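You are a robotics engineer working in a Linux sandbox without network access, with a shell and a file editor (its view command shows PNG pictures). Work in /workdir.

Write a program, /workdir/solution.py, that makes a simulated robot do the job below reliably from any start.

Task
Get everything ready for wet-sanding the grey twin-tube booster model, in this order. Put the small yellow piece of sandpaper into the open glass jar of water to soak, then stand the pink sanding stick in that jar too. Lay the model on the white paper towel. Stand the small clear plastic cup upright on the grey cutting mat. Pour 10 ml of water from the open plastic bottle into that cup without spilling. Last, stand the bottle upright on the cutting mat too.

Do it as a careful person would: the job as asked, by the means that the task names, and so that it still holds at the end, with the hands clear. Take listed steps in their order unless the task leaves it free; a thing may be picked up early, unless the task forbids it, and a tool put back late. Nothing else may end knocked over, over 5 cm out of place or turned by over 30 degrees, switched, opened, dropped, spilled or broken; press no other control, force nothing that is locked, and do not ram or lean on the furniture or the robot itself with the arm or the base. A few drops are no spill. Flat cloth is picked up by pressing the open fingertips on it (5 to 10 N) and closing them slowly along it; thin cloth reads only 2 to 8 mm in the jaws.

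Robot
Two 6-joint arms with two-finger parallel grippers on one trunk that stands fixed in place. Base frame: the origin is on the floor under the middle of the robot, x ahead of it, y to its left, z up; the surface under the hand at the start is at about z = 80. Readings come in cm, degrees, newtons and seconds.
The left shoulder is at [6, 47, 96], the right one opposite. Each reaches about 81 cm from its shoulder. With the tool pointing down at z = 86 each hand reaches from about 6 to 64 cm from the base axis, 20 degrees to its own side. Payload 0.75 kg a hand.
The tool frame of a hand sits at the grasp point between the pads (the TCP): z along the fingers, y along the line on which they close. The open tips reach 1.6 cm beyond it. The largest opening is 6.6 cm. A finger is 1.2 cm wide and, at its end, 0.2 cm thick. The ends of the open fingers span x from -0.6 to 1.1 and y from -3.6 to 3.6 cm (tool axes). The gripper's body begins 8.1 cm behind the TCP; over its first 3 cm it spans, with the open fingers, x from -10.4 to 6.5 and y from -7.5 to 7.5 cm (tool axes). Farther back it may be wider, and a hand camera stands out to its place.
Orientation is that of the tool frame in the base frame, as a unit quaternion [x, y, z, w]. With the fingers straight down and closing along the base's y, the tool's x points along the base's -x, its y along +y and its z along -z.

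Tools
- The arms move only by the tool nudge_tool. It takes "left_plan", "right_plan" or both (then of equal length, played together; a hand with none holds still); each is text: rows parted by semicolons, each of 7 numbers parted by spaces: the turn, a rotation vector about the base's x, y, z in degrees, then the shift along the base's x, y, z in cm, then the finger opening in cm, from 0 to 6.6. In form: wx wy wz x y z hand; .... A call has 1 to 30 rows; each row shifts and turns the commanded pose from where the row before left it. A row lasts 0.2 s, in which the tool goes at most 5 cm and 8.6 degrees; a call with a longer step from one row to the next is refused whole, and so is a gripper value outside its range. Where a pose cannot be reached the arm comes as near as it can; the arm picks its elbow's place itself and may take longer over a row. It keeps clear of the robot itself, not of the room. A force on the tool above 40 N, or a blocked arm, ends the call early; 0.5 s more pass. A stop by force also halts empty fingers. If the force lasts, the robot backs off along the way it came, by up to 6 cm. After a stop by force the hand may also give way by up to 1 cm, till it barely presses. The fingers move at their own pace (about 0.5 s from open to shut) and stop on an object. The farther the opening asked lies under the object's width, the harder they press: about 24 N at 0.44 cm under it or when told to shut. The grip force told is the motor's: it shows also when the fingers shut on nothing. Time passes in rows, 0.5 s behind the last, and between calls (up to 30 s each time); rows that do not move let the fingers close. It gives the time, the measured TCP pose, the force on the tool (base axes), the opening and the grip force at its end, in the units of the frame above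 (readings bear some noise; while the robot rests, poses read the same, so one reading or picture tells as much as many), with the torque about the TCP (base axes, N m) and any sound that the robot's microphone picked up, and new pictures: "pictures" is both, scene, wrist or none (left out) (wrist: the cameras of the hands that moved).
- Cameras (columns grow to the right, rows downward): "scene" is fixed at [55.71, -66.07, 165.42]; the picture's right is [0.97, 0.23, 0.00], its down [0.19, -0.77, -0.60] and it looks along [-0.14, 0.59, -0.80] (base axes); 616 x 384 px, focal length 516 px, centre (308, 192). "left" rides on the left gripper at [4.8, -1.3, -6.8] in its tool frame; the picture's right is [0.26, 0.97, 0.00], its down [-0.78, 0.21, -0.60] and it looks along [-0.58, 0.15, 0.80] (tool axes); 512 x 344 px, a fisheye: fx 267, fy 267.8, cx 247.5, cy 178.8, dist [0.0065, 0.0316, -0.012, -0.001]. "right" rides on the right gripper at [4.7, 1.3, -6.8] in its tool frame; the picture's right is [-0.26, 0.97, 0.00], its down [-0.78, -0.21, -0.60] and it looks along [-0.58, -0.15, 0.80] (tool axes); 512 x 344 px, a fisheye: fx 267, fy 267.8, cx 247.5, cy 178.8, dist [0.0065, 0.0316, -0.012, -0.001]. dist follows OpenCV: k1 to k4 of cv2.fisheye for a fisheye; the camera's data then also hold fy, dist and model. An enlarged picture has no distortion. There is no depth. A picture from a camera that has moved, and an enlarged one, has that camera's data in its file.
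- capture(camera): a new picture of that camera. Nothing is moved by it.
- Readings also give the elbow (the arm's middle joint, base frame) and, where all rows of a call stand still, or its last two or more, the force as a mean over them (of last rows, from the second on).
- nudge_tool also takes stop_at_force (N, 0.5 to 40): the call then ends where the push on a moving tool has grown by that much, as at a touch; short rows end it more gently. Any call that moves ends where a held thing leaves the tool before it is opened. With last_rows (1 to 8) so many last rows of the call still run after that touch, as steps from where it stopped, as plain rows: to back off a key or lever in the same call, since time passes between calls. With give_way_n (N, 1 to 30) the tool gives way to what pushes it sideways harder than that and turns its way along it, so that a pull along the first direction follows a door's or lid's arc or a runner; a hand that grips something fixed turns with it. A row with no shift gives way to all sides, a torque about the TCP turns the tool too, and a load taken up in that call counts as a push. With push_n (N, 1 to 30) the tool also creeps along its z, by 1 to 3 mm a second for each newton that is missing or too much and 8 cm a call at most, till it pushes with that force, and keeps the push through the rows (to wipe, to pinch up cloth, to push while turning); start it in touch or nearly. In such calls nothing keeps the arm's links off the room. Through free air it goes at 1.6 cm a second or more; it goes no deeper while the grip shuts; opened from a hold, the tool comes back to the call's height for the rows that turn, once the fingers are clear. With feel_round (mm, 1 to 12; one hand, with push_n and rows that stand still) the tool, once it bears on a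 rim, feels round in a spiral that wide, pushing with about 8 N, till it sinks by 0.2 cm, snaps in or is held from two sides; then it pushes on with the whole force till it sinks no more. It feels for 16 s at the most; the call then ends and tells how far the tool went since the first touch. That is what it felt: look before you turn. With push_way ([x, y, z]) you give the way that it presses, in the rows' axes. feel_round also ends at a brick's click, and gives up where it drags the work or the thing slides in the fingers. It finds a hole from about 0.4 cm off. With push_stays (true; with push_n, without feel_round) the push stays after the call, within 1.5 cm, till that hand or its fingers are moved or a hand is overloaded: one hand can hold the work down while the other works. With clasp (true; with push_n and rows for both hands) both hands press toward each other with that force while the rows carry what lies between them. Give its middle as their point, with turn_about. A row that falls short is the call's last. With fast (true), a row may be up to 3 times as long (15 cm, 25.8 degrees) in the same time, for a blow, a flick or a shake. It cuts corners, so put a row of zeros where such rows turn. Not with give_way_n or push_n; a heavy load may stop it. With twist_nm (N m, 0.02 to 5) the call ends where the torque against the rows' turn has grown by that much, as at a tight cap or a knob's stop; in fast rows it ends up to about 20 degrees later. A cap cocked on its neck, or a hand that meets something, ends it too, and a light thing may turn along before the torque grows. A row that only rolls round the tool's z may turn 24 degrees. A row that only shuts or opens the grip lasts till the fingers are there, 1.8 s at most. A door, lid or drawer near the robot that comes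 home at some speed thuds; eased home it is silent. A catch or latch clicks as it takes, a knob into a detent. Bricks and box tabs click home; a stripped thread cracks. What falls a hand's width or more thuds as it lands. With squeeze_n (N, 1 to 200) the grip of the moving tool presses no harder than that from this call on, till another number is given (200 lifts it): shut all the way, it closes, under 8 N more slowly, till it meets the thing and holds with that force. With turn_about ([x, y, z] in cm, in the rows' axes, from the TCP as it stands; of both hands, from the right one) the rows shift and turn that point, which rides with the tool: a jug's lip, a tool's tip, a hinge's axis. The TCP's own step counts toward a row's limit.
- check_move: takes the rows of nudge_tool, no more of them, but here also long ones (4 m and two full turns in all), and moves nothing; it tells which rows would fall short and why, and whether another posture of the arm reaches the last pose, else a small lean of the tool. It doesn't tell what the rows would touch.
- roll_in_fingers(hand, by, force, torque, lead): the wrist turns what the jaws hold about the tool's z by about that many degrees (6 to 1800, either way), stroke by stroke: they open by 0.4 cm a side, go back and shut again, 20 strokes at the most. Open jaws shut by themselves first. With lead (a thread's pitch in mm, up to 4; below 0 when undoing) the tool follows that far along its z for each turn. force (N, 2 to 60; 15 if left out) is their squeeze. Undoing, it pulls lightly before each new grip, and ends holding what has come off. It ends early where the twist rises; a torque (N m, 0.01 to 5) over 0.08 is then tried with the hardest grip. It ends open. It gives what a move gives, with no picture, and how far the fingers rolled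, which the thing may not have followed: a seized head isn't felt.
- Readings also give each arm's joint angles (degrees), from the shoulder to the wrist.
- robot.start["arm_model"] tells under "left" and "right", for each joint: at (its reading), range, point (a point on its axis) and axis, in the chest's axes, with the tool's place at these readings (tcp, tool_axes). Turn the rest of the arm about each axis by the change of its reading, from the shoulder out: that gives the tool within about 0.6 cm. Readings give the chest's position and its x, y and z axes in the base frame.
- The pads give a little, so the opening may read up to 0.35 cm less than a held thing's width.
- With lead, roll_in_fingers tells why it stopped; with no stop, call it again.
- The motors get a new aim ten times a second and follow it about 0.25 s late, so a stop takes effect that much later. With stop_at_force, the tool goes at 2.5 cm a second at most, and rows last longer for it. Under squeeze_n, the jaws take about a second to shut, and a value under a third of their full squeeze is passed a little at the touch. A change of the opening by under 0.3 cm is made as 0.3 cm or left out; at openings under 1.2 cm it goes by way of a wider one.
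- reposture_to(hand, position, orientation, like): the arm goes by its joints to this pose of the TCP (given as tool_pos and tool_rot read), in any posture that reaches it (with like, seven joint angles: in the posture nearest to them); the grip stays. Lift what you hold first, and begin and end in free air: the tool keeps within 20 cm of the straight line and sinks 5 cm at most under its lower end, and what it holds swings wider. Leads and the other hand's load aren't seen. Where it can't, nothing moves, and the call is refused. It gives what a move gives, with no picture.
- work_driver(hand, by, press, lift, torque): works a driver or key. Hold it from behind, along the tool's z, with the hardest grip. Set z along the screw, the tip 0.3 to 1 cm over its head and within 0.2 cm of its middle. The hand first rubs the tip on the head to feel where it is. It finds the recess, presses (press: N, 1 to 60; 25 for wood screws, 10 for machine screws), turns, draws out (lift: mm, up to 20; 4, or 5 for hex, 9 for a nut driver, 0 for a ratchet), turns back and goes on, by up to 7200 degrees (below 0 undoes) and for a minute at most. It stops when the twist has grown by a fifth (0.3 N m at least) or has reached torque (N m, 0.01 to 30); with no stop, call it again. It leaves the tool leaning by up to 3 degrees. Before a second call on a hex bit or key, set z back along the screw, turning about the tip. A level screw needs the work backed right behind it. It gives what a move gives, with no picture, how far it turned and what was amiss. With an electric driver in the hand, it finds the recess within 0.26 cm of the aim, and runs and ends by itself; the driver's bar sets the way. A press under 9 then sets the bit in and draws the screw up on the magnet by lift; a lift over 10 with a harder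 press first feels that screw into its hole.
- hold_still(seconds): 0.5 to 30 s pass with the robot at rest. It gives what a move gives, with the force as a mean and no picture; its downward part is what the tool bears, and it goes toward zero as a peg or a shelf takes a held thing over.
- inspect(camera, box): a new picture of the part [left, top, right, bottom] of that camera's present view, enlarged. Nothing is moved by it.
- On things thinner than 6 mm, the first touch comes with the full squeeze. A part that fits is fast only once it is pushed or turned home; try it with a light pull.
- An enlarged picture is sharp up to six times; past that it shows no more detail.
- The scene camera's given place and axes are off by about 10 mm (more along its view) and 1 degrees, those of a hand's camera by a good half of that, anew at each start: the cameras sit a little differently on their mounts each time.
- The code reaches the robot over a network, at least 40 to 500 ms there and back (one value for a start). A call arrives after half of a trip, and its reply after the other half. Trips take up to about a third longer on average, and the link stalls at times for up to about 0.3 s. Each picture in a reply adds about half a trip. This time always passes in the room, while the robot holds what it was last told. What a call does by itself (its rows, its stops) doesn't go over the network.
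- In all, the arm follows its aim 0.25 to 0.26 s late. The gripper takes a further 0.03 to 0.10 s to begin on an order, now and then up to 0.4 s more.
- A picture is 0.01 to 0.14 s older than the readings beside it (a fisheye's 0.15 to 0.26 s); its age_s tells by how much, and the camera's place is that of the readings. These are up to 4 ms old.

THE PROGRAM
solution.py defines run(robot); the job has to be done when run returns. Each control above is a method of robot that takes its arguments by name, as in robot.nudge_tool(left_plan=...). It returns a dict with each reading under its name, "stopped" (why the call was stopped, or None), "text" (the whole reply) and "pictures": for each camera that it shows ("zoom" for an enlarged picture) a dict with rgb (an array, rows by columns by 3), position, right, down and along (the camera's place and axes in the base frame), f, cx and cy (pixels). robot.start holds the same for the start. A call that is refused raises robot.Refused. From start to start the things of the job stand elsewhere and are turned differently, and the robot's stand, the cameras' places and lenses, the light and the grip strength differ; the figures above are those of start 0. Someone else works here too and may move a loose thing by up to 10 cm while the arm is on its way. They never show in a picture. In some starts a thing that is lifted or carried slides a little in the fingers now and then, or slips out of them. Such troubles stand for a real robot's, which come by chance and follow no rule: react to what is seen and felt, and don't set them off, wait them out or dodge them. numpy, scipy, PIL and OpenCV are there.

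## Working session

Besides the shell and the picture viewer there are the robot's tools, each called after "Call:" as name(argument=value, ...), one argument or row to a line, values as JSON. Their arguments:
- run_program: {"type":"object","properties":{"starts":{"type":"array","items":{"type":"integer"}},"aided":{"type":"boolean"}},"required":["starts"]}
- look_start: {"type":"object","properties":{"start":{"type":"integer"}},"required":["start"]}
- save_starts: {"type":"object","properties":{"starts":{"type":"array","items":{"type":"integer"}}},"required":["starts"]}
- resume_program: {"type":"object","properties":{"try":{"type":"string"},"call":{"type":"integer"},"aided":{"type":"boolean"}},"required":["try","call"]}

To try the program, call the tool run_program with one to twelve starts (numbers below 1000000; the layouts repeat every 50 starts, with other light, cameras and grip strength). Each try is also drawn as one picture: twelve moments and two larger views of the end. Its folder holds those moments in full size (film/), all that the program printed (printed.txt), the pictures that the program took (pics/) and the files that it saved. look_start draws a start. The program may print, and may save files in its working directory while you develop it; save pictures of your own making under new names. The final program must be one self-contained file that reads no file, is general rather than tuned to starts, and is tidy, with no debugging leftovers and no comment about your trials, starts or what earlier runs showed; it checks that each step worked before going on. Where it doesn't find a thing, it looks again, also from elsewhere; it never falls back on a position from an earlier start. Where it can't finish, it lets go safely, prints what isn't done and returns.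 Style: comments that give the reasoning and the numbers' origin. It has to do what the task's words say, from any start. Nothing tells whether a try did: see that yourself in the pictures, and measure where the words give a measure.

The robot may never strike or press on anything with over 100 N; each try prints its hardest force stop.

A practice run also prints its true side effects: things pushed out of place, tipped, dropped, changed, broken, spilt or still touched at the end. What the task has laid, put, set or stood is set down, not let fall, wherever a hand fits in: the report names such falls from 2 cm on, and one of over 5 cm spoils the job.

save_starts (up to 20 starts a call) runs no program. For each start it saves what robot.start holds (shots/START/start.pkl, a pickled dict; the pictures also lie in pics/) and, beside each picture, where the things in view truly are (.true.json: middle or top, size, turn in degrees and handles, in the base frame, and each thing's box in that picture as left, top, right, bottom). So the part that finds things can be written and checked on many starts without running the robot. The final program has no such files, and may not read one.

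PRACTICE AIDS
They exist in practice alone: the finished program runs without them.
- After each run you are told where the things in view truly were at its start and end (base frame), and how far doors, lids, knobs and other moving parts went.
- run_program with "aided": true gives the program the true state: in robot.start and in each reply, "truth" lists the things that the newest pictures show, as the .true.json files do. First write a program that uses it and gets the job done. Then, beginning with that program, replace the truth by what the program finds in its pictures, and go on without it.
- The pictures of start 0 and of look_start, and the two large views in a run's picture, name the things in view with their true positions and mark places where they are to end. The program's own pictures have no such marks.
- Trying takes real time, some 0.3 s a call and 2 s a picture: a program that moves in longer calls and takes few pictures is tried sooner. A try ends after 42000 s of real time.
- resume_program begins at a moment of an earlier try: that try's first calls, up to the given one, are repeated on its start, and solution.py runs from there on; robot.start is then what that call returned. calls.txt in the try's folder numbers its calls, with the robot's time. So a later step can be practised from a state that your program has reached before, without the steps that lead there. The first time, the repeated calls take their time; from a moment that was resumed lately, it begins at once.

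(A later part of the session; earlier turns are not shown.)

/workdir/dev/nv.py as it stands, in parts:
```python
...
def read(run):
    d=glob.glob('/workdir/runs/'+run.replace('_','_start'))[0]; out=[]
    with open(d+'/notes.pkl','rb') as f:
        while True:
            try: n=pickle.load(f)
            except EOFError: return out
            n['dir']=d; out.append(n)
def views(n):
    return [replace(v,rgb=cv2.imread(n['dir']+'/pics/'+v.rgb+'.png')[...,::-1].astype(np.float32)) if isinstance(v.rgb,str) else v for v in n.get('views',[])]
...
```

View /workdir/dev/m.png

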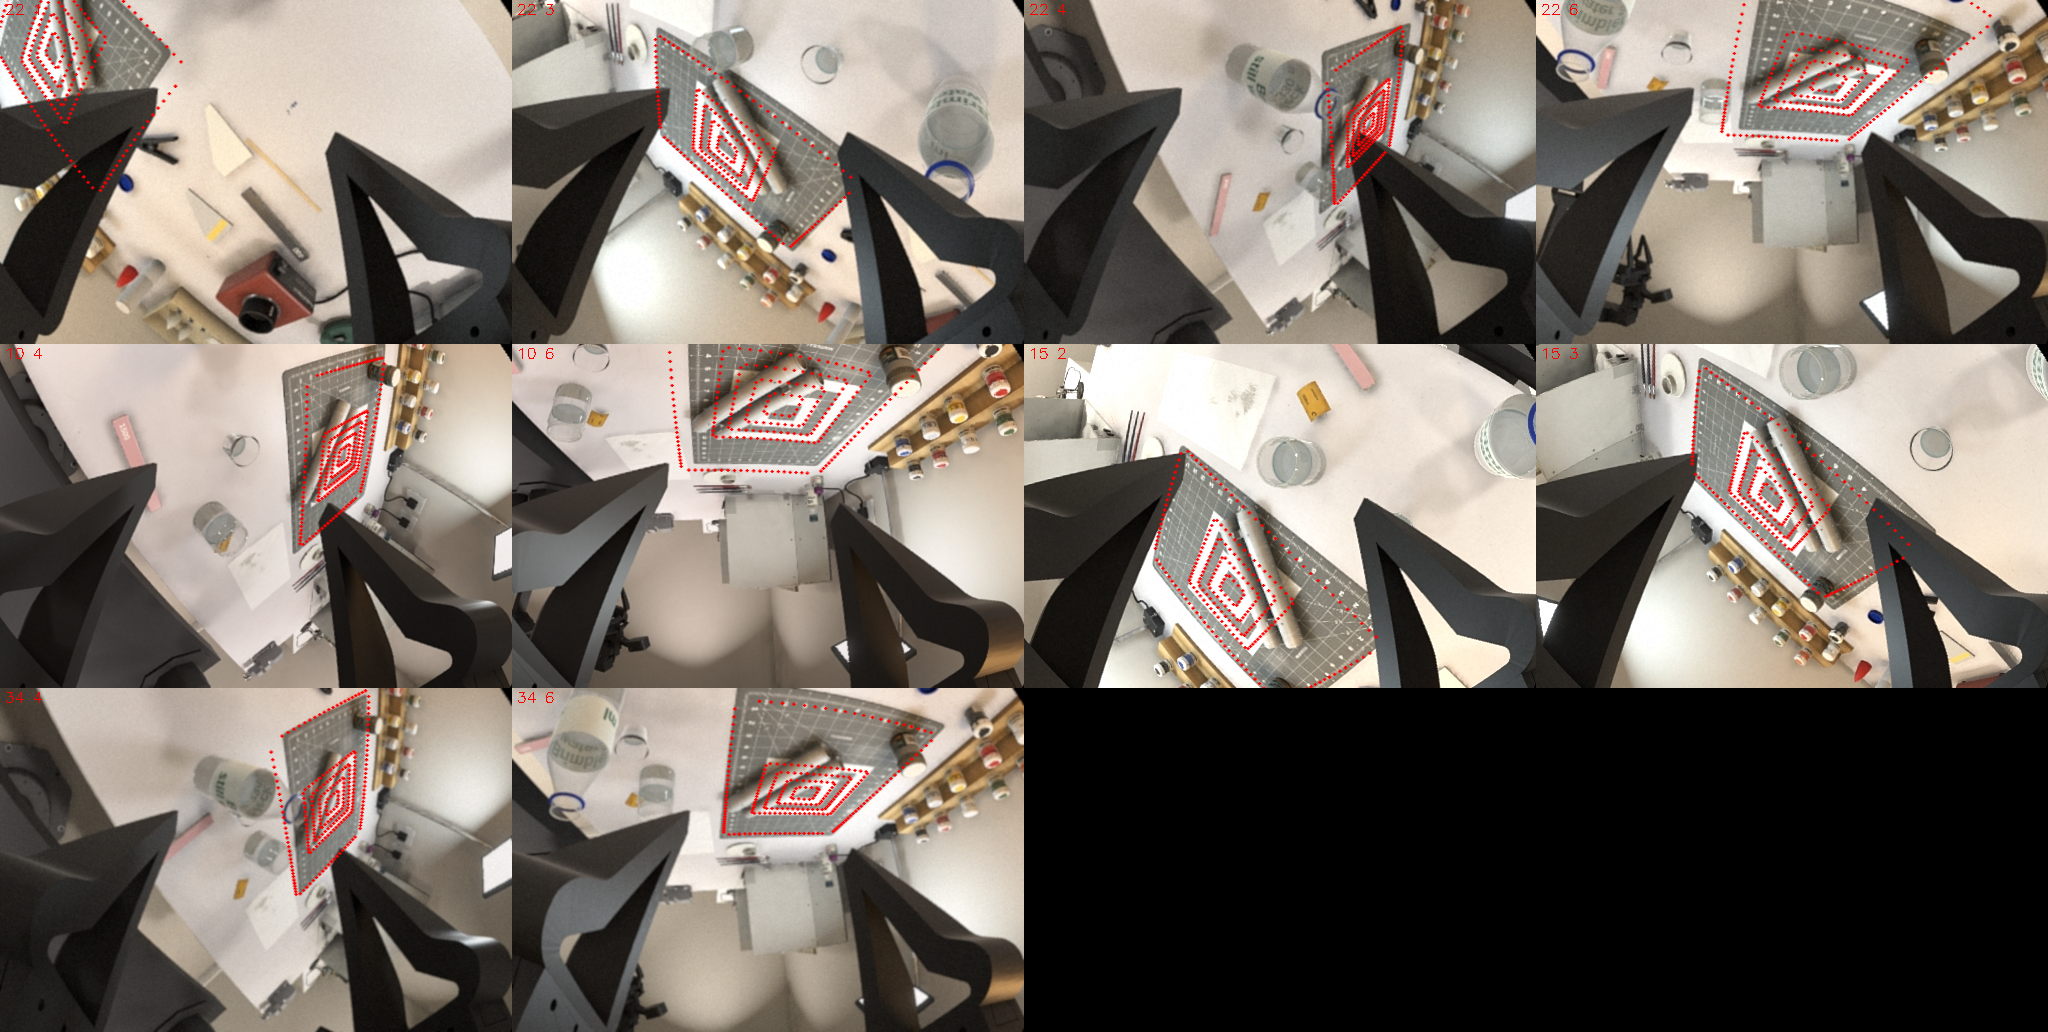

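```bash
cd /workdir && ls runs/020_start3/pics | grep png | sed -n 12,30p | tr '\n' ' '; ls runs/020_start3/pics | grep -c png; sed -n 33,48p runs/020_start3/calls.txt | tr '\n' ';'; sed -n 33,48p runs/020_start3/log.txt | cut -c1-70; ls runs/020_start3/pics | tail -3
```

```text
031_right.png 034_right.png 036_right.png 039_right.png 042_scene.png 043_zoom.png 044_zoom.png 048_zoom.png 054_zoom.png 057_zoom.png 061_zoom.png 065_zoom.png 066_zoom.png 067_zoom.png 068_zoom.png 072_zoom.png 073_zoom.png 074_zoom.png 075_zoom.png 141
33 78.5 s inspect;34 83.4 s nudge_tool;35 84.3 s nudge_tool;36 84.6 s inspect;37 88.7 s nudge_tool;38 93.0 s nudge_tool;39 93.9 s nudge_tool;40 94.2 s inspect;41 97.5 s nudge_tool;42 98.5 s nudge_tool;43 98.7 s inspect;44 103.9 s nudge_tool;45 104.9 s nudge_tool;46 105.1 s inspect;47 109.4 s nudge_tool;48 113.6 s nudge_tool;32 75.9 real 86 +1.0 inspect scene   
33 75.9 real 87 +1.0 inspect scene   
34 83.4 real 91 +4.2 nudge_tool  left rows 18 pos [34.71, 19.34, 101.4
35 84.3 real 93 +1.6 nudge_tool  left rows 1 pos [34.71, 19.35, 101.45
36 84.3 real 94 +1.3 inspect left   
37 88.7 real 98 +3.7 nudge_tool  left rows 16 pos [18.0, 33.18, 116.11
38 93.0 real 102 +3.6 nudge_tool  right rows 16 pos [36.02, -37.63, 10
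39 93.9 real 102 +0.7 nudge_tool  right rows 1 pos [35.97, -37.68, 100
40 93.9 real 104 +1.4 inspect right   
41 97.5 real 107 +2.8 nudge_tool  right rows 10 pos [34.68, -13.25, 10
42 98.5 real 108 +0.9 nudge_tool  right rows 1 pos [34.68, -13.26, 100
43 98.5 real 109 +1.1 inspect right   
44 103.9 real 114 +4.7 nudge_tool  right rows 20 pos [54.2, -9.33, 101
45 104.9 real 115 +1.2 nudge_tool  right rows 1 pos [54.19, -9.35, 100
46 104.9 real 116 +1.2 inspect right   
47 109.4 real 120 +3.7 nudge_tool  right rows 17 pos [37.03, -18.8, 11
353_zoom.png
354_zoom.json
354_zoom.png
```

```bash
cd /workdir/dev && python3 - <<'EOF'
s=open('nv.py').read()
a=s.index('def views(n)'); b=s.index('def bgr')
s=s[:a]+'''import functools
@functools.lru_cache(None)
def files(d):
    calls=[int(l.split()[0]) for l in open(d+'/log.txt') if ' inspect ' in l and l[0].isdigit()]
    return dict(zip(['%03d_zoom'%c for c in calls],sorted(glob.glob(d+'/pics/*_zoom.png'))[-len(calls):]))
def views(n):
    return [replace(v,rgb=cv2.imread(files(n['dir'])[v.rgb])[...,::-1].astype(np.float32)) if isinstance(v.rgb,str) else v for v in n.get('views',[])]
'''+s[b:]
open('nv.py','w').write(s)
EOF
python3 nv.py 020_0,020_11,020_29 "tag=='survey'" 6 330
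```

```text
24
```

View /workdir/dev/m.png

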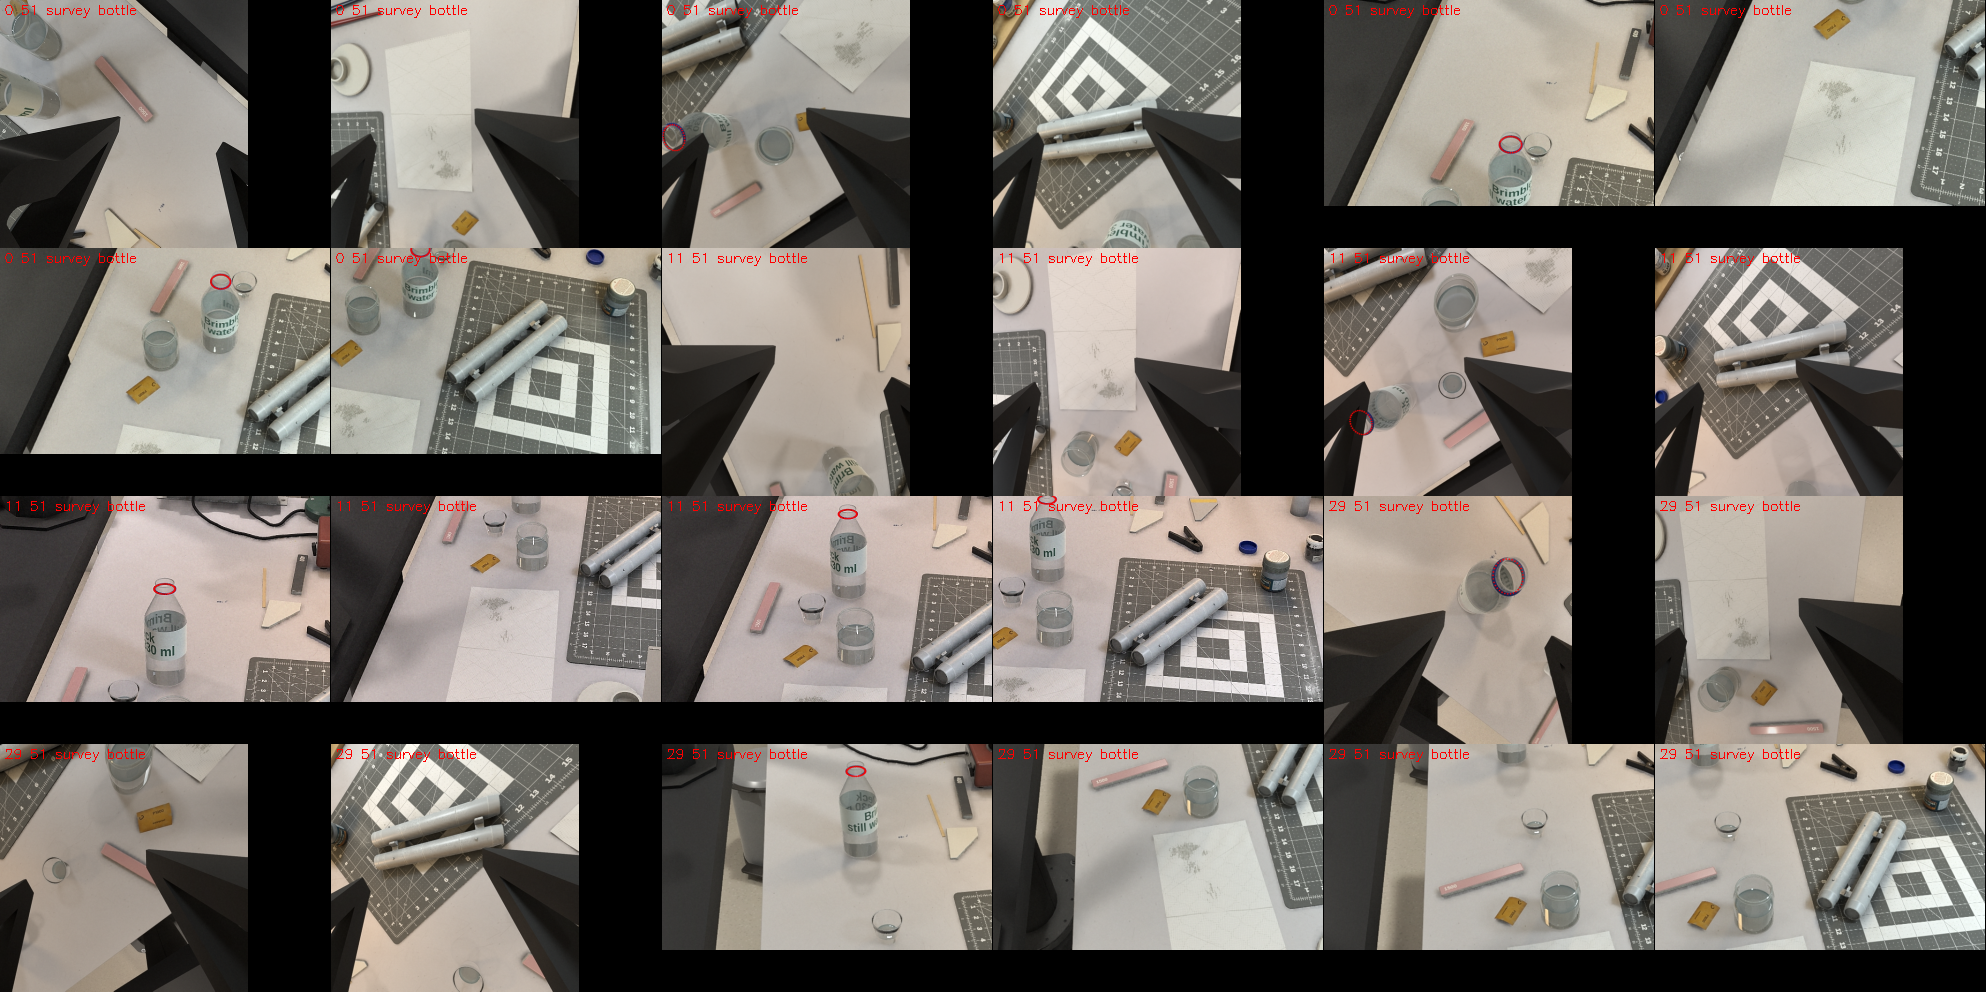

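```bash
cd /workdir; wc -l src/*.py dev/*.py; nproc; cat src/a_head.py src/b_mat.py
```

```text
   217 src/a_head.py
   122 src/b_mat.py
   254 src/c_arm.py
   125 src/d_sight.py
   153 src/e_things.py
   221 src/f_bench.py
   232 src/g_plan.py
   175 src/h_look.py
   132 src/i_pour.py
   263 src/j_job.py
    44 dev/aid.py
    40 dev/base.py
     3 dev/build.py
    22 dev/carve.py
  1894 dev/core.py
    38 dev/design.py
     9 dev/fr.py
    25 dev/fr2.py
    20 dev/fr3.py
    39 dev/grip.py
    61 dev/harness.py
    49 dev/kin.py
    10 dev/lay2.py
    11 dev/lay3.py
    21 dev/layouts.py
    85 dev/mat.py
    12 dev/mont.py
    40 dev/nv.py
    40 dev/off.py
    14 dev/ortho.py
     8 dev/p1.py
    16 dev/p2.py
    14 dev/p3.py
    22 dev/plot.py
    23 dev/prof.py
    18 dev/q1.py
    15 dev/q2.py
    13 dev/q3.py
    17 dev/q4.py
    16 dev/q5.py
    18 dev/q6.py
    24 dev/rec.py
     7 dev/sv.py
    13 dev/t1.py
     6 dev/t2.py
    24 dev/t3.py
     4 dev/t4.py
    14 dev/t5.py
    14 dev/t6.py
    15 dev/t7.py
     9 dev/views.py
  4681 total
2
"""Get the bench ready for wet-sanding the booster model.

Units are cm, degrees and seconds, in the robot's base frame.
"""
import itertools
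from dataclasses import dataclass, replace
from functools import partial

import cv2
import numpy as np
from scipy.ndimage import map_coordinates
from scipy.optimize import least_squares
from scipy.spatial import cKDTree
from scipy.spatial.transform import Rotation


def note(tag, **data):
    pass


class Trouble(Exception):
    """A step did not work out; the message says what was seen or felt."""


# ---------------------------------------------------------------- geometry

X, Y, UP = np.eye(3)
DOWNWARD = np.diag([-1.0, 1.0, -1.0])  # tool axes with the fingers straight down
TABLE = 80.0                           # given height of the bench
MAT_TOP = TABLE + 0.2


def turn(vector):
    """Rotation matrix (or stack of them) from a rotation vector in degrees."""
    return Rotation.from_rotvec(np.asarray(vector, float), degrees=True).as_matrix()


def turn_vector(matrix):
    return Rotation.from_matrix(matrix).as_rotvec(degrees=True)


def spin(axis, angle):
    """Rotation about coordinate axis 0, 1 or 2; the angle may be an array."""
    a = np.radians(angle)
    i, j = (axis + 1) % 3, (axis + 2) % 3
    matrix = np.zeros(np.shape(a) + (3, 3))
    matrix[..., axis, axis] = 1
    matrix[..., i, i] = matrix[..., j, j] = np.cos(a)
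    matrix[..., j, i] = np.sin(a)
    matrix[..., i, j] = -np.sin(a)
    return matrix


def heading(angle):
    """Level unit vector with that azimuth."""
    return spin(2, angle)[..., 0]


def azimuth(vector):
    return np.degrees(np.arctan2(vector[..., 1], vector[..., 0]))


def wrap(angle, period=360):
    return (angle + period / 2) % period - period / 2


def norm(vector):
    return np.linalg.norm(vector, axis=-1)


def unit(vector):
    return vector / (norm(vector)[..., None] + 1e-12)


def at_height(point, z):
    return np.array([point[0], point[1], z], float)


def leaning(toward, lean, roll=0.0):
    """Tool axes with the fingers leaning from the vertical toward an azimuth."""
    return spin(2, toward) @ spin(1, -np.asarray(lean, float)) @ DOWNWARD @ spin(2, roll)


def circle(radius, z, count=48):
    return heading(np.arange(count) * 360 / count) * radius + UP * z


def combinations(*choices):
    """One array per choice, together running through all their combinations."""
    return np.array(list(itertools.product(*choices)), float).T


@dataclass
class Pose:
    """A frame, or a stack of frames: origin p and axes R (as columns)."""
    p: np.ndarray
    R: np.ndarray

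    def __matmul__(self, other):
        return Pose(self.p + (self.R @ other.p[..., None])[..., 0], self.R @ other.R)

    def __getitem__(self, index):
        return Pose(self.p[index], self.R[index])

    def inverse(self):
        back = np.swapaxes(self.R, -1, -2)
        return Pose(-(back @ self.p[..., None])[..., 0], back)

    def place(self, points):
        """Points given in this frame, in the base frame."""
        return points @ np.swapaxes(self.R, -1, -2) + self.p[..., None, :]

    def shifted(self, shift):
        return Pose(self.p + shift, self.R)

    def backed(self, distance):
        """Drawn back along the fingers."""
        return Pose(self.p - self.R[..., 2] * distance, self.R)

    def toward(self, goal, step=1.0, angle_step=3.0):
        """Poses along the straight line to the goal, both ends included."""
        angle = turn_vector(goal.R @ self.R.T)
        count = int(max(norm(goal.p - self.p) / step, norm(angle) / angle_step)) + 2
        share = np.linspace(0, 1, count)[:, None]
        return Pose(self.p + share * (goal.p - self.p), turn(share * angle) @ self.R)


def small_pose(six):
    """Pose from a rotation vector and a shift."""
    return Pose(np.array(six[3:6], float), turn(six[:3]))


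def flat_pose(x, y, z, yaw=0.0):
    x, y, z, yaw = np.broadcast_arrays(x, y, z, yaw)
    return Pose(np.stack([x, y, z], -1).astype(float), spin(2, yaw))


# ---------------------------------------------------------------- pictures

@dataclass
class View:
    """A picture with its lens and the camera's pose (x right, y down, z along)."""
    rgb: np.ndarray
    pose: Pose
    focal: np.ndarray
    centre: np.ndarray
    fisheye: np.ndarray = None

    @classmethod
    def of(cls, picture):
        axes = np.stack([picture[k] for k in ("right", "down", "along")], 1)
        pose = Pose(np.array(picture["position"], float), Rotation.from_matrix(axes).as_matrix())
        focal = np.array([picture["f"], picture.get("fy", picture["f"])])
        return cls(picture["rgb"].astype(np.float32), pose, focal,
                   np.array([picture["cx"], picture["cy"]]),
                   picture["dist"] if picture.get("model") == "fisheye" else None)

    @property
    def grey(self):
        return cv2.cvtColor(self.rgb, cv2.COLOR_RGB2GRAY)

    def pixel(self, points):
        return self.project((points - self.pose.p) @ self.pose.R)

    def project(self, local):
        across, depth = local[..., :2], local[..., 2:]
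        if self.fisheye is None:
            return across / np.maximum(depth, 1e-3) * self.focal + self.centre
        radius = norm(across)[..., None] + 1e-9
        angle = np.minimum(np.arctan2(radius, depth), 1.6)
        bent = angle * np.polyval([*self.fisheye[::-1], 1], angle ** 2)
        return across / radius * bent * self.focal + self.centre

    def inside(self, pixels, border=3):
        size = np.array(self.rgb.shape[1::-1])
        return ((pixels >= border) & (pixels < size - 1 - border)).all(-1)

    def sample(self, image, points):
        """The image at a 2-d array of 3-d points; 0 outside the picture."""
        pixels = np.clip(self.pixel(points), -9, 9999).astype(np.float32)
        return cv2.remap(image, pixels[..., 0], pixels[..., 1], cv2.INTER_LINEAR)


def plane_grid(half_x, half_y, cell):
    """Points of a level grid round the origin, indexed [x, y]."""
    xs, ys = (np.arange(-round(h / cell), round(h / cell) + 1) * cell for h in (half_x, half_y))
    return np.stack(np.meshgrid(xs, ys, [0.0], indexing="ij"), -1)[:, :, 0]


def blur(image, sigma):
    return cv2.GaussianBlur(image, (0, 0), sigma)


def peak(values):
    """Fractional index and height of each row's largest inner value."""
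    j = values[:, 1:-1].argmax(1) + 1
    before, top, after = (values[np.arange(len(j)), j + k] for k in (-1, 0, 1))
    return j + np.clip((before - after) / np.minimum(2 * (before - 2 * top + after), -1e-6), -0.5, 0.5), top


def crossings(view, points, normals, tangents):
    """For points on outlines: pixel, direction across the outline there, pixels per cm that way."""
    pixels = view.pixel(points)
    along = unit(view.pixel(points + 0.02 * tangents) - pixels)
    across = along[:, ::-1] * [1, -1]
    scale = ((view.pixel(points + 0.02 * normals) - pixels) * across).sum(1) / 0.02
    return pixels, across * np.where(scale < 0, -1, 1)[:, None], np.abs(scale)


def profiles(image, pixels, across, offsets, width=1.5):
    """The image across each outline point at these pixel offsets, averaged a little along it."""
    spots = pixels[:, None] + offsets[..., None] * across[:, None]
    along = (across[:, ::-1] * [1, -1])[:, None]
    return sum(map_coordinates(image, np.moveaxis(spots + k * along, -1, 0)[::-1], order=1, mode="nearest")
               for k in (-width, 0, width)) / 3


# ---------------------------------------------------------------- the mat as a ruler

INCH = 2.54
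MAT_HALF = np.array([16.55, 24.2])  # the "18 x 12" mat with its margins, measured
FINGER_GREY = 45                    # the robot is darker than this, the mat is lighter


def mat_marks():
    """Points on the mat's print, their normals (toward the lighter side) and which are thin lines.

    The print is an inch grid with concentric squares of 2, 4, 6 and 8 inches in the middle.
    """
    marks = []
    for normal in (X, -X, Y, -Y):
        along = np.cross(UP, normal)
        for half, sign in ((1, 1), (2, -1), (3, 1), (4, -1)):
            marks += [((normal * half + along * t) * INCH, normal * sign, 0)
                      for t in np.arange(0.25 - half, half, 0.5)]
        reach, length = abs(normal[:2] @ MAT_HALF), abs(along[:2] @ MAT_HALF) - 1.6
        marks += [(normal * reach + along * t, normal, 0) for t in np.arange(-length, length, 1.5)]
    for normal, along, lines, length in ((X, Y, 5, 8), (Y, X, 8, 5)):
        marks += [((normal * i + along * t) * INCH, normal, 1) for i in range(-lines, lines + 1)
                  for t in np.arange(0.25 - length, length, 0.5) if max(abs(i), abs(t)) > 4.1]
    points, normals, thin = map(np.array, zip(*marks))
    return points, normals, thin.astype(bool)


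MAT_POINTS, MAT_NORMALS, MAT_THIN = mat_marks()


def mat_is_light(points):
    """Where the squares' print, or the bench round the mat, is light."""
    ring = np.abs(points[..., :2]).max(-1) / INCH
    return ((ring < 4) & (ring % 2 > 1)) | (np.abs(points[..., :2]) > MAT_HALF).any(-1)


def match_mat(view, guess, reach, yaws):
    """The mat's rough pose in this view, by matching its light and dark areas."""
    cell = 0.5
    pattern = mat_is_light(plane_grid(18, 26, cell)).astype(np.float32)
    pattern -= blur(pattern, 6)
    grid, grey, found = plane_grid(18 + reach, 26 + reach, cell), view.grey, []
    for yaw in yaws:
        frame = guess @ flat_pose(0, 0, 0, yaw)
        top = view.sample(grey, grid @ frame.R.T + frame.p)
        seen = (top > FINGER_GREY + 10).astype(np.float32)
        top = (top - blur(top * seen, 6) / (blur(seen, 6) + 1e-3)) * seen
        score = cv2.matchTemplate(top, pattern, cv2.TM_CCORR)
        i, j = np.unravel_index(score.argmax(), score.shape)
        found.append((score.max(), frame @ flat_pose(i * cell - reach, j * cell - reach, 0)))
    return max(found, key=lambda item: item[0])[1]


@dataclass
class MatSight:
    """Marks of the mat found in one picture."""
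    view: View          # posed in the mat's frame
    points: np.ndarray
    pixels: np.ndarray
    across: np.ndarray
    share: float        # of the marks with an edge nearby, how many fit

    def misfit(self, camera):
        """Pixel distances from the marks, were the camera at this pose in the mat's frame."""
        return ((replace(self.view, pose=camera).pixel(self.points) - self.pixels) * self.across).sum(1)

    @property
    def good(self):
        return len(self.points) > 130 and self.share > 0.8


def sight_mat(view, mat, reaches=(1.5, 1.2, 1.0, 0.6, 0.4, 0.25, 0.2)):
    """Fit the camera's pose to the print, searching less and less far (cm) round each mark."""
    view, grey = replace(view, pose=mat.inverse() @ view.pose), view.grey
    for reach in reaches:
        pixels, across, scale = crossings(view, MAT_POINTS, MAT_NORMALS, np.cross(MAT_NORMALS, UP))
        # The grid lines repeat each inch, so they only count once the search is shorter than half that.
        used = view.inside(pixels) & (~MAT_THIN | ((reach < 1.1) & (scale > 3)))
        span = np.maximum(reach * scale[used], 2.5)[:, None]
        offsets = np.linspace(-1, 1, 41) * span
        far_in, near_in, on, near_out, far_out = (
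            profiles(grey, pixels[used], across[used], offsets + k) for k in (-2.2, -1.2, 0, 1.2, 2.2))
        line = (2 * on - far_in - far_out) * (np.abs(far_in - far_out) < 25)
        step = (near_out - near_in) * (np.minimum(near_in, far_in) > FINGER_GREY - 10)
        index, height = peak(np.where(MAT_THIN[used, None], line, step))
        found = pixels[used] + across[used] * (index[:, None] / 20 - 1) * span
        clear = height > 12
        sight = MatSight(view, MAT_POINTS[used][clear], found[clear], across[used][clear], 0.0)
        if clear.sum() < 30:
            return sight
        fit = least_squares(lambda x: sight.misfit(view.pose @ small_pose(x)), np.zeros(6), loss="cauchy",
                            f_scale=max(0.4, 0.15 * np.median(span)), max_nfev=15)
        view = replace(view, pose=view.pose @ small_pose(fit.x))
    fits = np.abs(fit.fun) < 0.7
    return MatSight(view, sight.points[fits], sight.pixels[fits], sight.across[fits], fits.mean())


def seek_mat(view, mat):
    """As sight_mat, for a camera whose pose may be off by several centimetres and degrees."""
    level = unit(np.cross(mat.p - view.pose.p, UP))
    for nod in (0, -3, 3, -6, 6):
        nodded = replace(view, pose=Pose(view.pose.p, turn(nod * level) @ view.pose.R))
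        sight = sight_mat(nodded, match_mat(nodded, mat, 10, range(-9, 10, 3)))
        if sight.good:
            break
    return sight


def find_mat(views):
    """The mat's pose, from whichever picture shows it best."""
    found = []
    for view in views:
        # Searched: any turn, within 30 cm of the middle of the arms' reach ahead.
        rough = match_mat(view, flat_pose(55, 0, MAT_TOP), 30, np.arange(-90, 90, 5))
        sight = sight_mat(view, rough)
        if sight.good:
            found.append((len(sight.points), rough))
    if not found:
        raise Trouble("the cutting mat is not to be seen")
    return max(found, key=lambda item: item[0])[1]
```

```bash
cd /workdir; cat src/c_arm.py src/d_sight.py
```

```text
# ---------------------------------------------------------------- one arm

JOINTS = [0, 1, 3, 4, 5, 6]  # the third of the seven read joints is fixed
WIDE_OPEN = 6.6
TIP = 1.6  # the fingertips' reach beyond the TCP
# A finger's cross-sections, measured on pictures of the hand: tool z, the inner and the outer face
# from the pad's plane, least and greatest x.
FINGER = np.array([[-6, 0.5, 2.8, -3.2, 3.0], [-4, 0.5, 2.5, -2.2, 2.4], [-2, 0.1, 1.7, -1.4, 1.7],
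                   [0, 0.0, 0.9, -0.5, 1.2], [TIP, 0.0, 0.2, 0.0, 0.8]])
# The boxes behind the fingers, likewise: the rail, the block on its side, the camera, the wrist.
HAND_BOXES = [[(-3.3, 3), (-7.5, 7.5), (-10.8, -7)], [(-11.2, -4), (-2.4, 2.4), (-13.7, -9.5)],
              [(4, 6.5), (-2.6, 2.6), (-9.3, -7)], [(-2.6, 2.6), (-2.6, 2.6), (-22, -11)]]
FOREARM_RADIUS = 3.5


def box_points(ranges, spacing=2.0):
    return combinations(*(np.linspace(a, b, int((b - a) / spacing) + 2) for a, b in ranges)).T


def finger_points(opening):
    heights = np.linspace(-6, TIP, 9)
    sections = np.array([np.interp(heights, FINGER[:, 0], column) for column in FINGER.T]).T
    return np.array([(x, side * (opening / 2 + y), z) for z, inner, outer, low, high in sections
                     for side in (-1, 1) for y in (inner, outer) for x in (low, (low + high) / 2, high)])


HAND_POINTS = np.vstack([box_points(box) for box in HAND_BOXES])


class Arm:
    """Kinematics, calibration and motion of one arm.

    Joint angles here are the true ones (reading plus calibrated offset), with the left arm's mirrored
    signs undone: waist, shoulder, elbow, forearm roll, wrist bend, tool roll.
    """

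    def __init__(self, robot, side):
        self.robot, self.side = robot, side
        model = robot.start["arm_model"][side]
        self.outward = 1 if side == "left" else -1
        self.signs = np.array([-self.outward, 1, 1, -self.outward, 1, -self.outward])
        shoulder, elbow, wrist = np.array(model["point"])[[1, 3, 5]]
        self.shoulder = shoulder + np.round(robot.start["chest position"], 1)
        self.lengths = norm(np.diff([shoulder, elbow, wrist, model["tcp"]], axis=0))
        self.crook = np.degrees(np.arccos(unit(elbow - shoulder)[2])) - model["at"][1]
        self.limits = np.array(model["range"])[JOINTS]
        self.offsets = np.zeros(6)  # true joint angles less their readings
        self.mount = np.zeros(6)    # the hand camera's true pose in its given one
        self.extra_lead = np.zeros((2, 6))  # learnt on the way, see leads()
        self.opening = WIDE_OPEN
        self.held = None            # the thing in the fingers, posed in the tool frame
        self.read(robot.start)
        self.aim = self.q - self.offsets
        self.lens = View.of(robot.start["pictures"][side])
        self.camera = self.read_pose.inverse() @ self.lens.pose  # in the tool frame
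        self.unhidden = np.ones(self.lens.rgb.shape[:2], np.uint8)  # the pixels that open fingers leave free
        fingers = finger_points(WIDE_OPEN)
        for finger in (fingers[fingers[:, 1] < 0], fingers[fingers[:, 1] > 0]):
            pixels = self.lens.pixel(self.read_pose.place(finger)).round().astype(np.int32)
            cv2.fillConvexPoly(self.unhidden, cv2.convexHull(pixels), 0)

    # -- kinematics

    def links(self, q):
        """Elbow, wrist and tool pose for joint angles (or a stack of them)."""
        waist = spin(2, q[..., 0])
        upper, fore = waist @ spin(1, q[..., 1] + self.crook), waist @ spin(1, q[..., 1] + q[..., 2])
        axes = fore @ spin(2, q[..., 3]) @ spin(1, q[..., 4]) @ spin(2, q[..., 5])
        elbow = self.shoulder + self.lengths[0] * upper[..., 2]
        wrist = elbow + self.lengths[1] * fore[..., 2]
        return elbow, wrist, Pose(wrist + self.lengths[2] * axes[..., 2], axes)

    def tool(self, q):
        return self.links(q)[2]

    def solve(self, pose):
        """Joint angles for a tool pose (or a stack), elbow up and wrist bend positive; NaN out of reach."""
        upper, fore, hand = self.lengths
        wrist = pose.p - hand * pose.R[..., 2] - self.shoulder
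        cosine = (norm(wrist) ** 2 - upper ** 2 - fore ** 2) / (2 * upper * fore)
        bend = np.arccos(np.where(np.abs(cosine) <= 1, cosine, np.nan))
        rise = (np.arctan2(norm(wrist[..., :2]), wrist[..., 2])
                - np.arctan2(fore * np.sin(bend), upper + fore * np.cos(bend)))
        waist, pitch, shoulder = azimuth(wrist), np.degrees(rise + bend), np.degrees(rise) - self.crook
        rest = np.swapaxes(spin(2, waist) @ spin(1, pitch), -1, -2) @ pose.R
        return np.stack([waist, shoulder, pitch - shoulder, azimuth(rest[..., 2]),
                         np.degrees(np.arccos(np.clip(rest[..., 2, 2], -1, 1))),
                         np.degrees(np.arctan2(rest[..., 2, 1], -rest[..., 2, 0]))], -1)

    def ease(self, q):
        """Degrees to the nearest joint limit, stretched elbow or straight wrist; below 0 is no use.

        Near the last two, small tool moves need big joint moves and friction reads as a large force.
        """
        room = np.minimum(q - self.limits[:, 0], self.limits[:, 1] - q).min(-1) - 12
        return np.nan_to_num(np.minimum(room, np.minimum(q[..., 2] - self.crook - 26, q[..., 4] - 11)), nan=-99)

    def body(self, q):
        """Points on the hand behind the fingers and on the forearm's underside and flanks."""
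        elbow, wrist, tool = self.links(q)
        spine = elbow[..., None, :] + np.linspace(0.2, 1, 9)[:, None] * (wrist - elbow)[..., None, :]
        aside = unit(np.cross(wrist - elbow, UP))[..., None, :]
        return np.concatenate([tool.place(HAND_POINTS)]
                              + [spine + FOREARM_RADIUS * way for way in (aside, -aside, -UP)], -2)

    def outline(self, q):
        """Points on hand, fingers, forearm and load, for one posture or a stack."""
        tool = self.tool(q)
        parts = [self.body(q), tool.place(finger_points(WIDE_OPEN))]
        return np.concatenate(parts + ([tool.place(self.held.points)] if self.held else []), -2)

    def sees(self, poses, points):
        """For each tool pose, the share of the points that its camera would show."""
        pixels = self.lens.project((poses @ self.camera).inverse().place(points))
        return cv2.remap(self.unhidden, pixels.astype(np.float32), None, cv2.INTER_NEAREST).mean(1)

    # -- readings

    def read(self, reply):
        self.read_q = np.array(reply[self.side + "_joint angles"])[JOINTS] * self.signs
        self.read_pose = Pose(np.array(reply[self.side + "_tool_pos"]),
                              Rotation.from_quat(reply[self.side + "_tool_rot"]).as_matrix())
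        self.width = reply[self.side + "_gripper_width"]
        self.time = reply["time"]

    def correction(self, read_q, offsets):
        """The rigid move from where the hand is read to where it truly is."""
        return self.tool(read_q + offsets) @ self.tool(read_q).inverse()

    @property
    def pose(self):
        return self.correction(self.read_q, self.offsets) @ self.read_pose

    @property
    def hold(self):
        """The tool's pose in the frame of the thing that it holds."""
        return self.held.pose.inverse()

    @property
    def load(self):
        """The held thing, posed in the base frame."""
        return self.held.at(self.pose @ self.held.pose)

    @property
    def q(self):
        """True joint angles. They are read to 0.1 degrees only; the finer tool position trims them."""
        trim = np.linalg.lstsq(self.jacobian(self.read_q)[:3], self.read_pose.p - self.tool(self.read_q).p,
                               rcond=None)[0]
        return self.read_q + self.offsets + trim

    def jacobian(self, q):
        """Tool shift (cm) and turn (degrees) for one degree of each joint."""
        here, there = self.tool(q), self.tool(q + 0.01 * np.eye(6))
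        return np.hstack([there.p - here.p, turn_vector(there.R @ here.R.T)]).T / 0.01

    def true_view(self, view, read_q=None):
        """A picture of the hand camera, posed as the calibration says."""
        correction = self.correction(self.read_q if read_q is None else read_q, self.offsets)
        return replace(view, pose=correction @ view.pose @ small_pose(self.mount))

    # -- motion

    def send(self, aims, **options):
        """Play these joint aims, one a row, as the tool steps that nudge_tool takes."""
        poses = self.tool(np.vstack([self.aim, aims]))
        rows = []
        for k in range(len(aims)):
            step = np.r_[turn_vector(poses.R[k + 1] @ poses.R[k].T), poses.p[k + 1] - poses.p[k]]
            parts = int(max(norm(step[:3]) / 8.4, norm(step[3:]) / 4.9)) + 1  # a row's limits
            rows += [" ".join(f"{v:.4f}" for v in (*step / parts, self.opening))] * parts
        calls = -(-len(rows) // 30)
        for chunk in np.array_split(rows, calls):
            reply = self.robot.nudge_tool(**{self.side + "_plan": "; ".join(chunk)}, **options)
            self.read(reply)
            if reply["stopped"]:
                self.aim = self.q - self.offsets
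                raise Trouble(f"the {self.side} arm was stopped: {reply['stopped']}")
        self.aim = aims[-1]
        return reply

    def leads(self, q):
        """How far the aim must lead each joint to move it down (first row) or up its scale.

        Measured over many moves. Friction grows with the load, so lifting the shoulder takes a lead in
        proportion to the hand's reach, while in lowering it friction and weight cancel.
        """
        _, wrist, tool = self.links(q)
        reach = norm(((wrist + tool.p) / 2 - self.shoulder)[:2])
        return self.extra_lead + [[-0.2, -0.053 * reach, -1.05, -0.25, -0.3, -0.25],
                                  [0.2, 0.0, 0.25, 0.25, 0.25, 0.25]]

    def follow(self, path, pace=1.0, free=True, **options):
        """Move along a path of joint angles, leading each joint by its dead band.

        At pace 1 a row goes 3 cm or 6 degrees. In free air the miss at the end corrects the leads.
        """
        start, each = self.q, np.arange(6)
        path = np.vstack([start, path[1:]])
        shifts = norm(np.diff(self.tool(path).p, axis=0))
        clock = np.r_[0, np.cumsum(np.maximum(shifts / 3, np.abs(np.diff(path, axis=0)).max(1) / 6) + 1e-6)]
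        # Set off and arrive gently, so that water does not slop and nothing overshoots.
        share = np.linspace(0, 1, int(1.4 * clock[-1] / pace) + 2)
        share -= 0.1 * np.sin(2 * np.pi * share)
        wanted = np.stack([np.interp(share * clock[-1], clock, joint) for joint in path.T], 1)
        lead, stuck, aims = self.aim - (start - self.offsets), start, []
        moved, rising = np.zeros(6, bool), np.zeros(6, int)
        for q in wanted[1:]:
            moves = np.abs(q - stuck) > 0.05
            moved, rising = moved | moves, np.where(moves, q > stuck, rising)
            stuck = np.where(moves, q, stuck)
            aims.append(q - self.offsets + np.where(moved, self.leads(q)[rising, each], lead))
        reply = self.send(np.array(aims), **options)
        if free:
            self.extra_lead[rising, each] += 0.5 * np.clip(wanted[-1] - self.q, -1.5, 1.5) * moved
        return reply

    def line(self, goal, pace=1.0, **options):
        """Move the tool straight to a pose."""
        path = self.solve(self.pose.toward(goal))
        if np.isnan(path).any() or np.abs(np.diff(path, axis=0)).max() > 25:
            raise Trouble(f"the {self.side} arm cannot go straight on from here")
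        return self.follow(path, pace, **options)

    def settle(self, goal, within=0.1, tries=6):
        """Trim the tool onto a pose that it is already near; the miss that remains is returned."""
        for _ in range(tries):
            if norm(goal.p - self.pose.p) < within and norm(turn_vector(goal.R @ self.pose.R.T)) < 12 * within:
                break
            self.line(goal)
        return norm(goal.p - self.pose.p)

    def grip(self, opening, rows=3, **options):
        self.opening = opening
        self.send(np.tile(self.aim, (rows, 1)), **options)
        return self.width

    def reposture(self, q):
        """Go to a posture by the joints. That also makes the commanded pose known exactly."""
        aim = q - self.offsets
        goal = self.tool(aim)
        like = np.zeros(7)
        like[JOINTS] = aim * self.signs
        self.read(self.robot.reposture_to(hand=self.side, position=goal.p.tolist(), like=like.tolist(),
                                          orientation=Rotation.from_matrix(goal.R).as_quat().tolist()))
        self.aim = aim

    def rest(self, **options):
        """Let the arm come to rest, as a picture lags the readings."""
        return self.send(self.aim[None], **options)

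    def picture(self):
        return View.of(self.rest(pictures="wrist")["pictures"][self.side])


# ---------------------------------------------------------------- outlines in pictures

# Mixes of log red, green and blue. Their change across an edge depends neither on the light's colour nor
# on its strength.
LIGHT = np.array([1, 1, 1]) / 3
TINT = np.array([-1, 0.5, 0.5])  # water is blue-green, most of all at its edge
YELLOW = np.array([1, 0, -1])
PINK = np.array([1, -2, 1])


def channel(view, colour, sigma):
    return blur(np.log(view.rgb + 8) @ colour.astype(np.float32), max(sigma, 0.6))


def soften(change):
    return change / np.sqrt(1 + change * change)


@dataclass
class Edge:
    """Points on an outline, their outward normals, and the colour change that counts as clear there.

    A "step" has more of the colour inside than outside, a "line" of some width more than on both sides,
    and "any" is a step of either sign. With a thickness, the face toward the camera is meant.
    """
    points: np.ndarray
    normals: np.ndarray
    colour: np.ndarray
    style: str = "step"
    weight: float = 1.0
    width: float = 0.0
    thickness: float = 0.0

    def agreement(self, view, poses, gap):
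        """From -1 to 1 for each pose: how well the picture shows this edge, sampled that far (cm) to either side."""
        local = view.pose.inverse() @ poses
        sight = local[len(poses.p) // 2].inverse().p - self.points
        points = self.points + np.outer(np.sign(sight[:, 2]), UP) * self.thickness / 2
        across, along = self.normals, np.cross(self.normals, UP)
        if self.style == "line":  # a thin ring looks as wide from the side as from above
            across = unit(np.cross(along, sight))
        across, along = (gap + self.width / 2) * across, 2 * gap * along
        stencil = {"step": (-across, across), "line": (-across, across, 0 * across),
                   "any": (-across, across, along - across, along + across)}[self.style]
        image = channel(view, self.colour, 0.6 * gap * view.focal[0] / np.median(norm(local.place(points[:1]))))
        answers = []
        for some in np.array_split(np.arange(len(poses.p)), 1 + len(poses.p) // 4000):
            pixels = np.clip(view.project(local[some].place(np.vstack(points + np.array(stencil)))), -9, 9999)
            values = np.split(cv2.remap(image, pixels.astype(np.float32), None, cv2.INTER_LINEAR, borderValue=np.nan),
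                              len(stencil), 1)
            if self.style == "step":
                answer = soften(values[0] - values[1])
            elif self.style == "line":
                answer = (soften(values[2] - values[0]) + soften(values[2] - values[1])) / 2
            else:  # a true edge changes across and not along; texture does both
                inner, outer, next_inner, next_outer = values
                answer = soften(np.abs(inner - outer + next_inner - next_outer) / 2
                                - np.abs(inner + outer - next_inner - next_outer) / 2)
            answers.append(np.nan_to_num(answer).mean(1))
        return np.concatenate(answers)


def ring_edge(radius, z, *args, **options):
    return Edge(circle(radius, z, 32), circle(1.0, 0.0, 32), *args, **options)


def side_edges(x, y, z, count, *args, **options):
    """The two edges at y and -y, each reaching from -x to x."""
    along, side = combinations(np.linspace(-x, x, count), (-1, 1))
    return Edge(np.c_[along, side * y, np.full(len(side), z)], np.outer(side, Y), *args, **options)


def end_edges(*args, **options):
    edge = side_edges(*args, **options)
    return replace(edge, points=edge.points[:, [1, 0, 2]], normals=edge.normals[:, [1, 0, 2]])


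def box_outline(length, width, z, colour, **options):
    return [side_edges(0.45 * length, width / 2, z, 10, colour, **options),
            end_edges(0.3 * width, length / 2, z, 4, colour, weight=0.6, **options)]


def water_outline(radius, z):
    return [ring_edge(radius, z, TINT / 0.03), ring_edge(radius, z, -LIGHT / 0.08, weight=0.6)]


def outline_scores(views, outline, poses, gap):
    """How well each view (rows) shows the outline at each pose (columns): about 0 by chance, 1 at best."""
    scores, middles = np.zeros((len(views), len(poses.p))), poses.place(outline[0].points.mean(0)[None])[:, 0]
    for row, view in zip(scores, views):
        shown = view.inside(view.pixel(middles), -40)
        if shown.any():
            row[shown] = sum(edge.weight * edge.agreement(view, poses[shown], gap) for edge in outline)
    return scores / sum(edge.weight for edge in outline)


def evidence(scores):
    """The views' scores taken together, so that one clear view counts for more than several vague ones."""
    return np.sqrt((np.maximum(scores, 0) ** 2).sum(0))


def fit_outline(views, outline, place, tried, steps, gaps, peaks=1):
    """The numbers for which place(*numbers) fits the outline best, and each view's score there.

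    From the best few of the tried numbers it climbs on ever finer grids. The steps are the changes of each
    number that move the outline by about a centimetre.
    """
    tried, steps, found = np.atleast_2d(np.array(tried, float)), np.array(steps, float), []
    pattern = combinations(*[(-2, -1, 0, 1, 2) if step else (0,) for step in steps]).T
    worth = evidence(outline_scores(views, outline, place(*tried.T), gaps[0]))
    for _ in range(peaks):
        best = tried[worth.argmax()]
        worth[(np.abs(tried - best) <= 2 * steps).all(1)] = -1
        for gap in gaps:
            for _ in range(3):
                near = best + pattern * steps * 0.6 * gap
                scores = outline_scores(views, outline, place(*near.T), gap)
                k = (evidence(scores) - 1e-4 * norm(pattern)).argmax()
                best = near[k]
                if np.abs(pattern[k]).max() < 2:
                    break
        found.append((best, scores[:, k]))
    return max(found, key=lambda item: evidence(item[1]))
```

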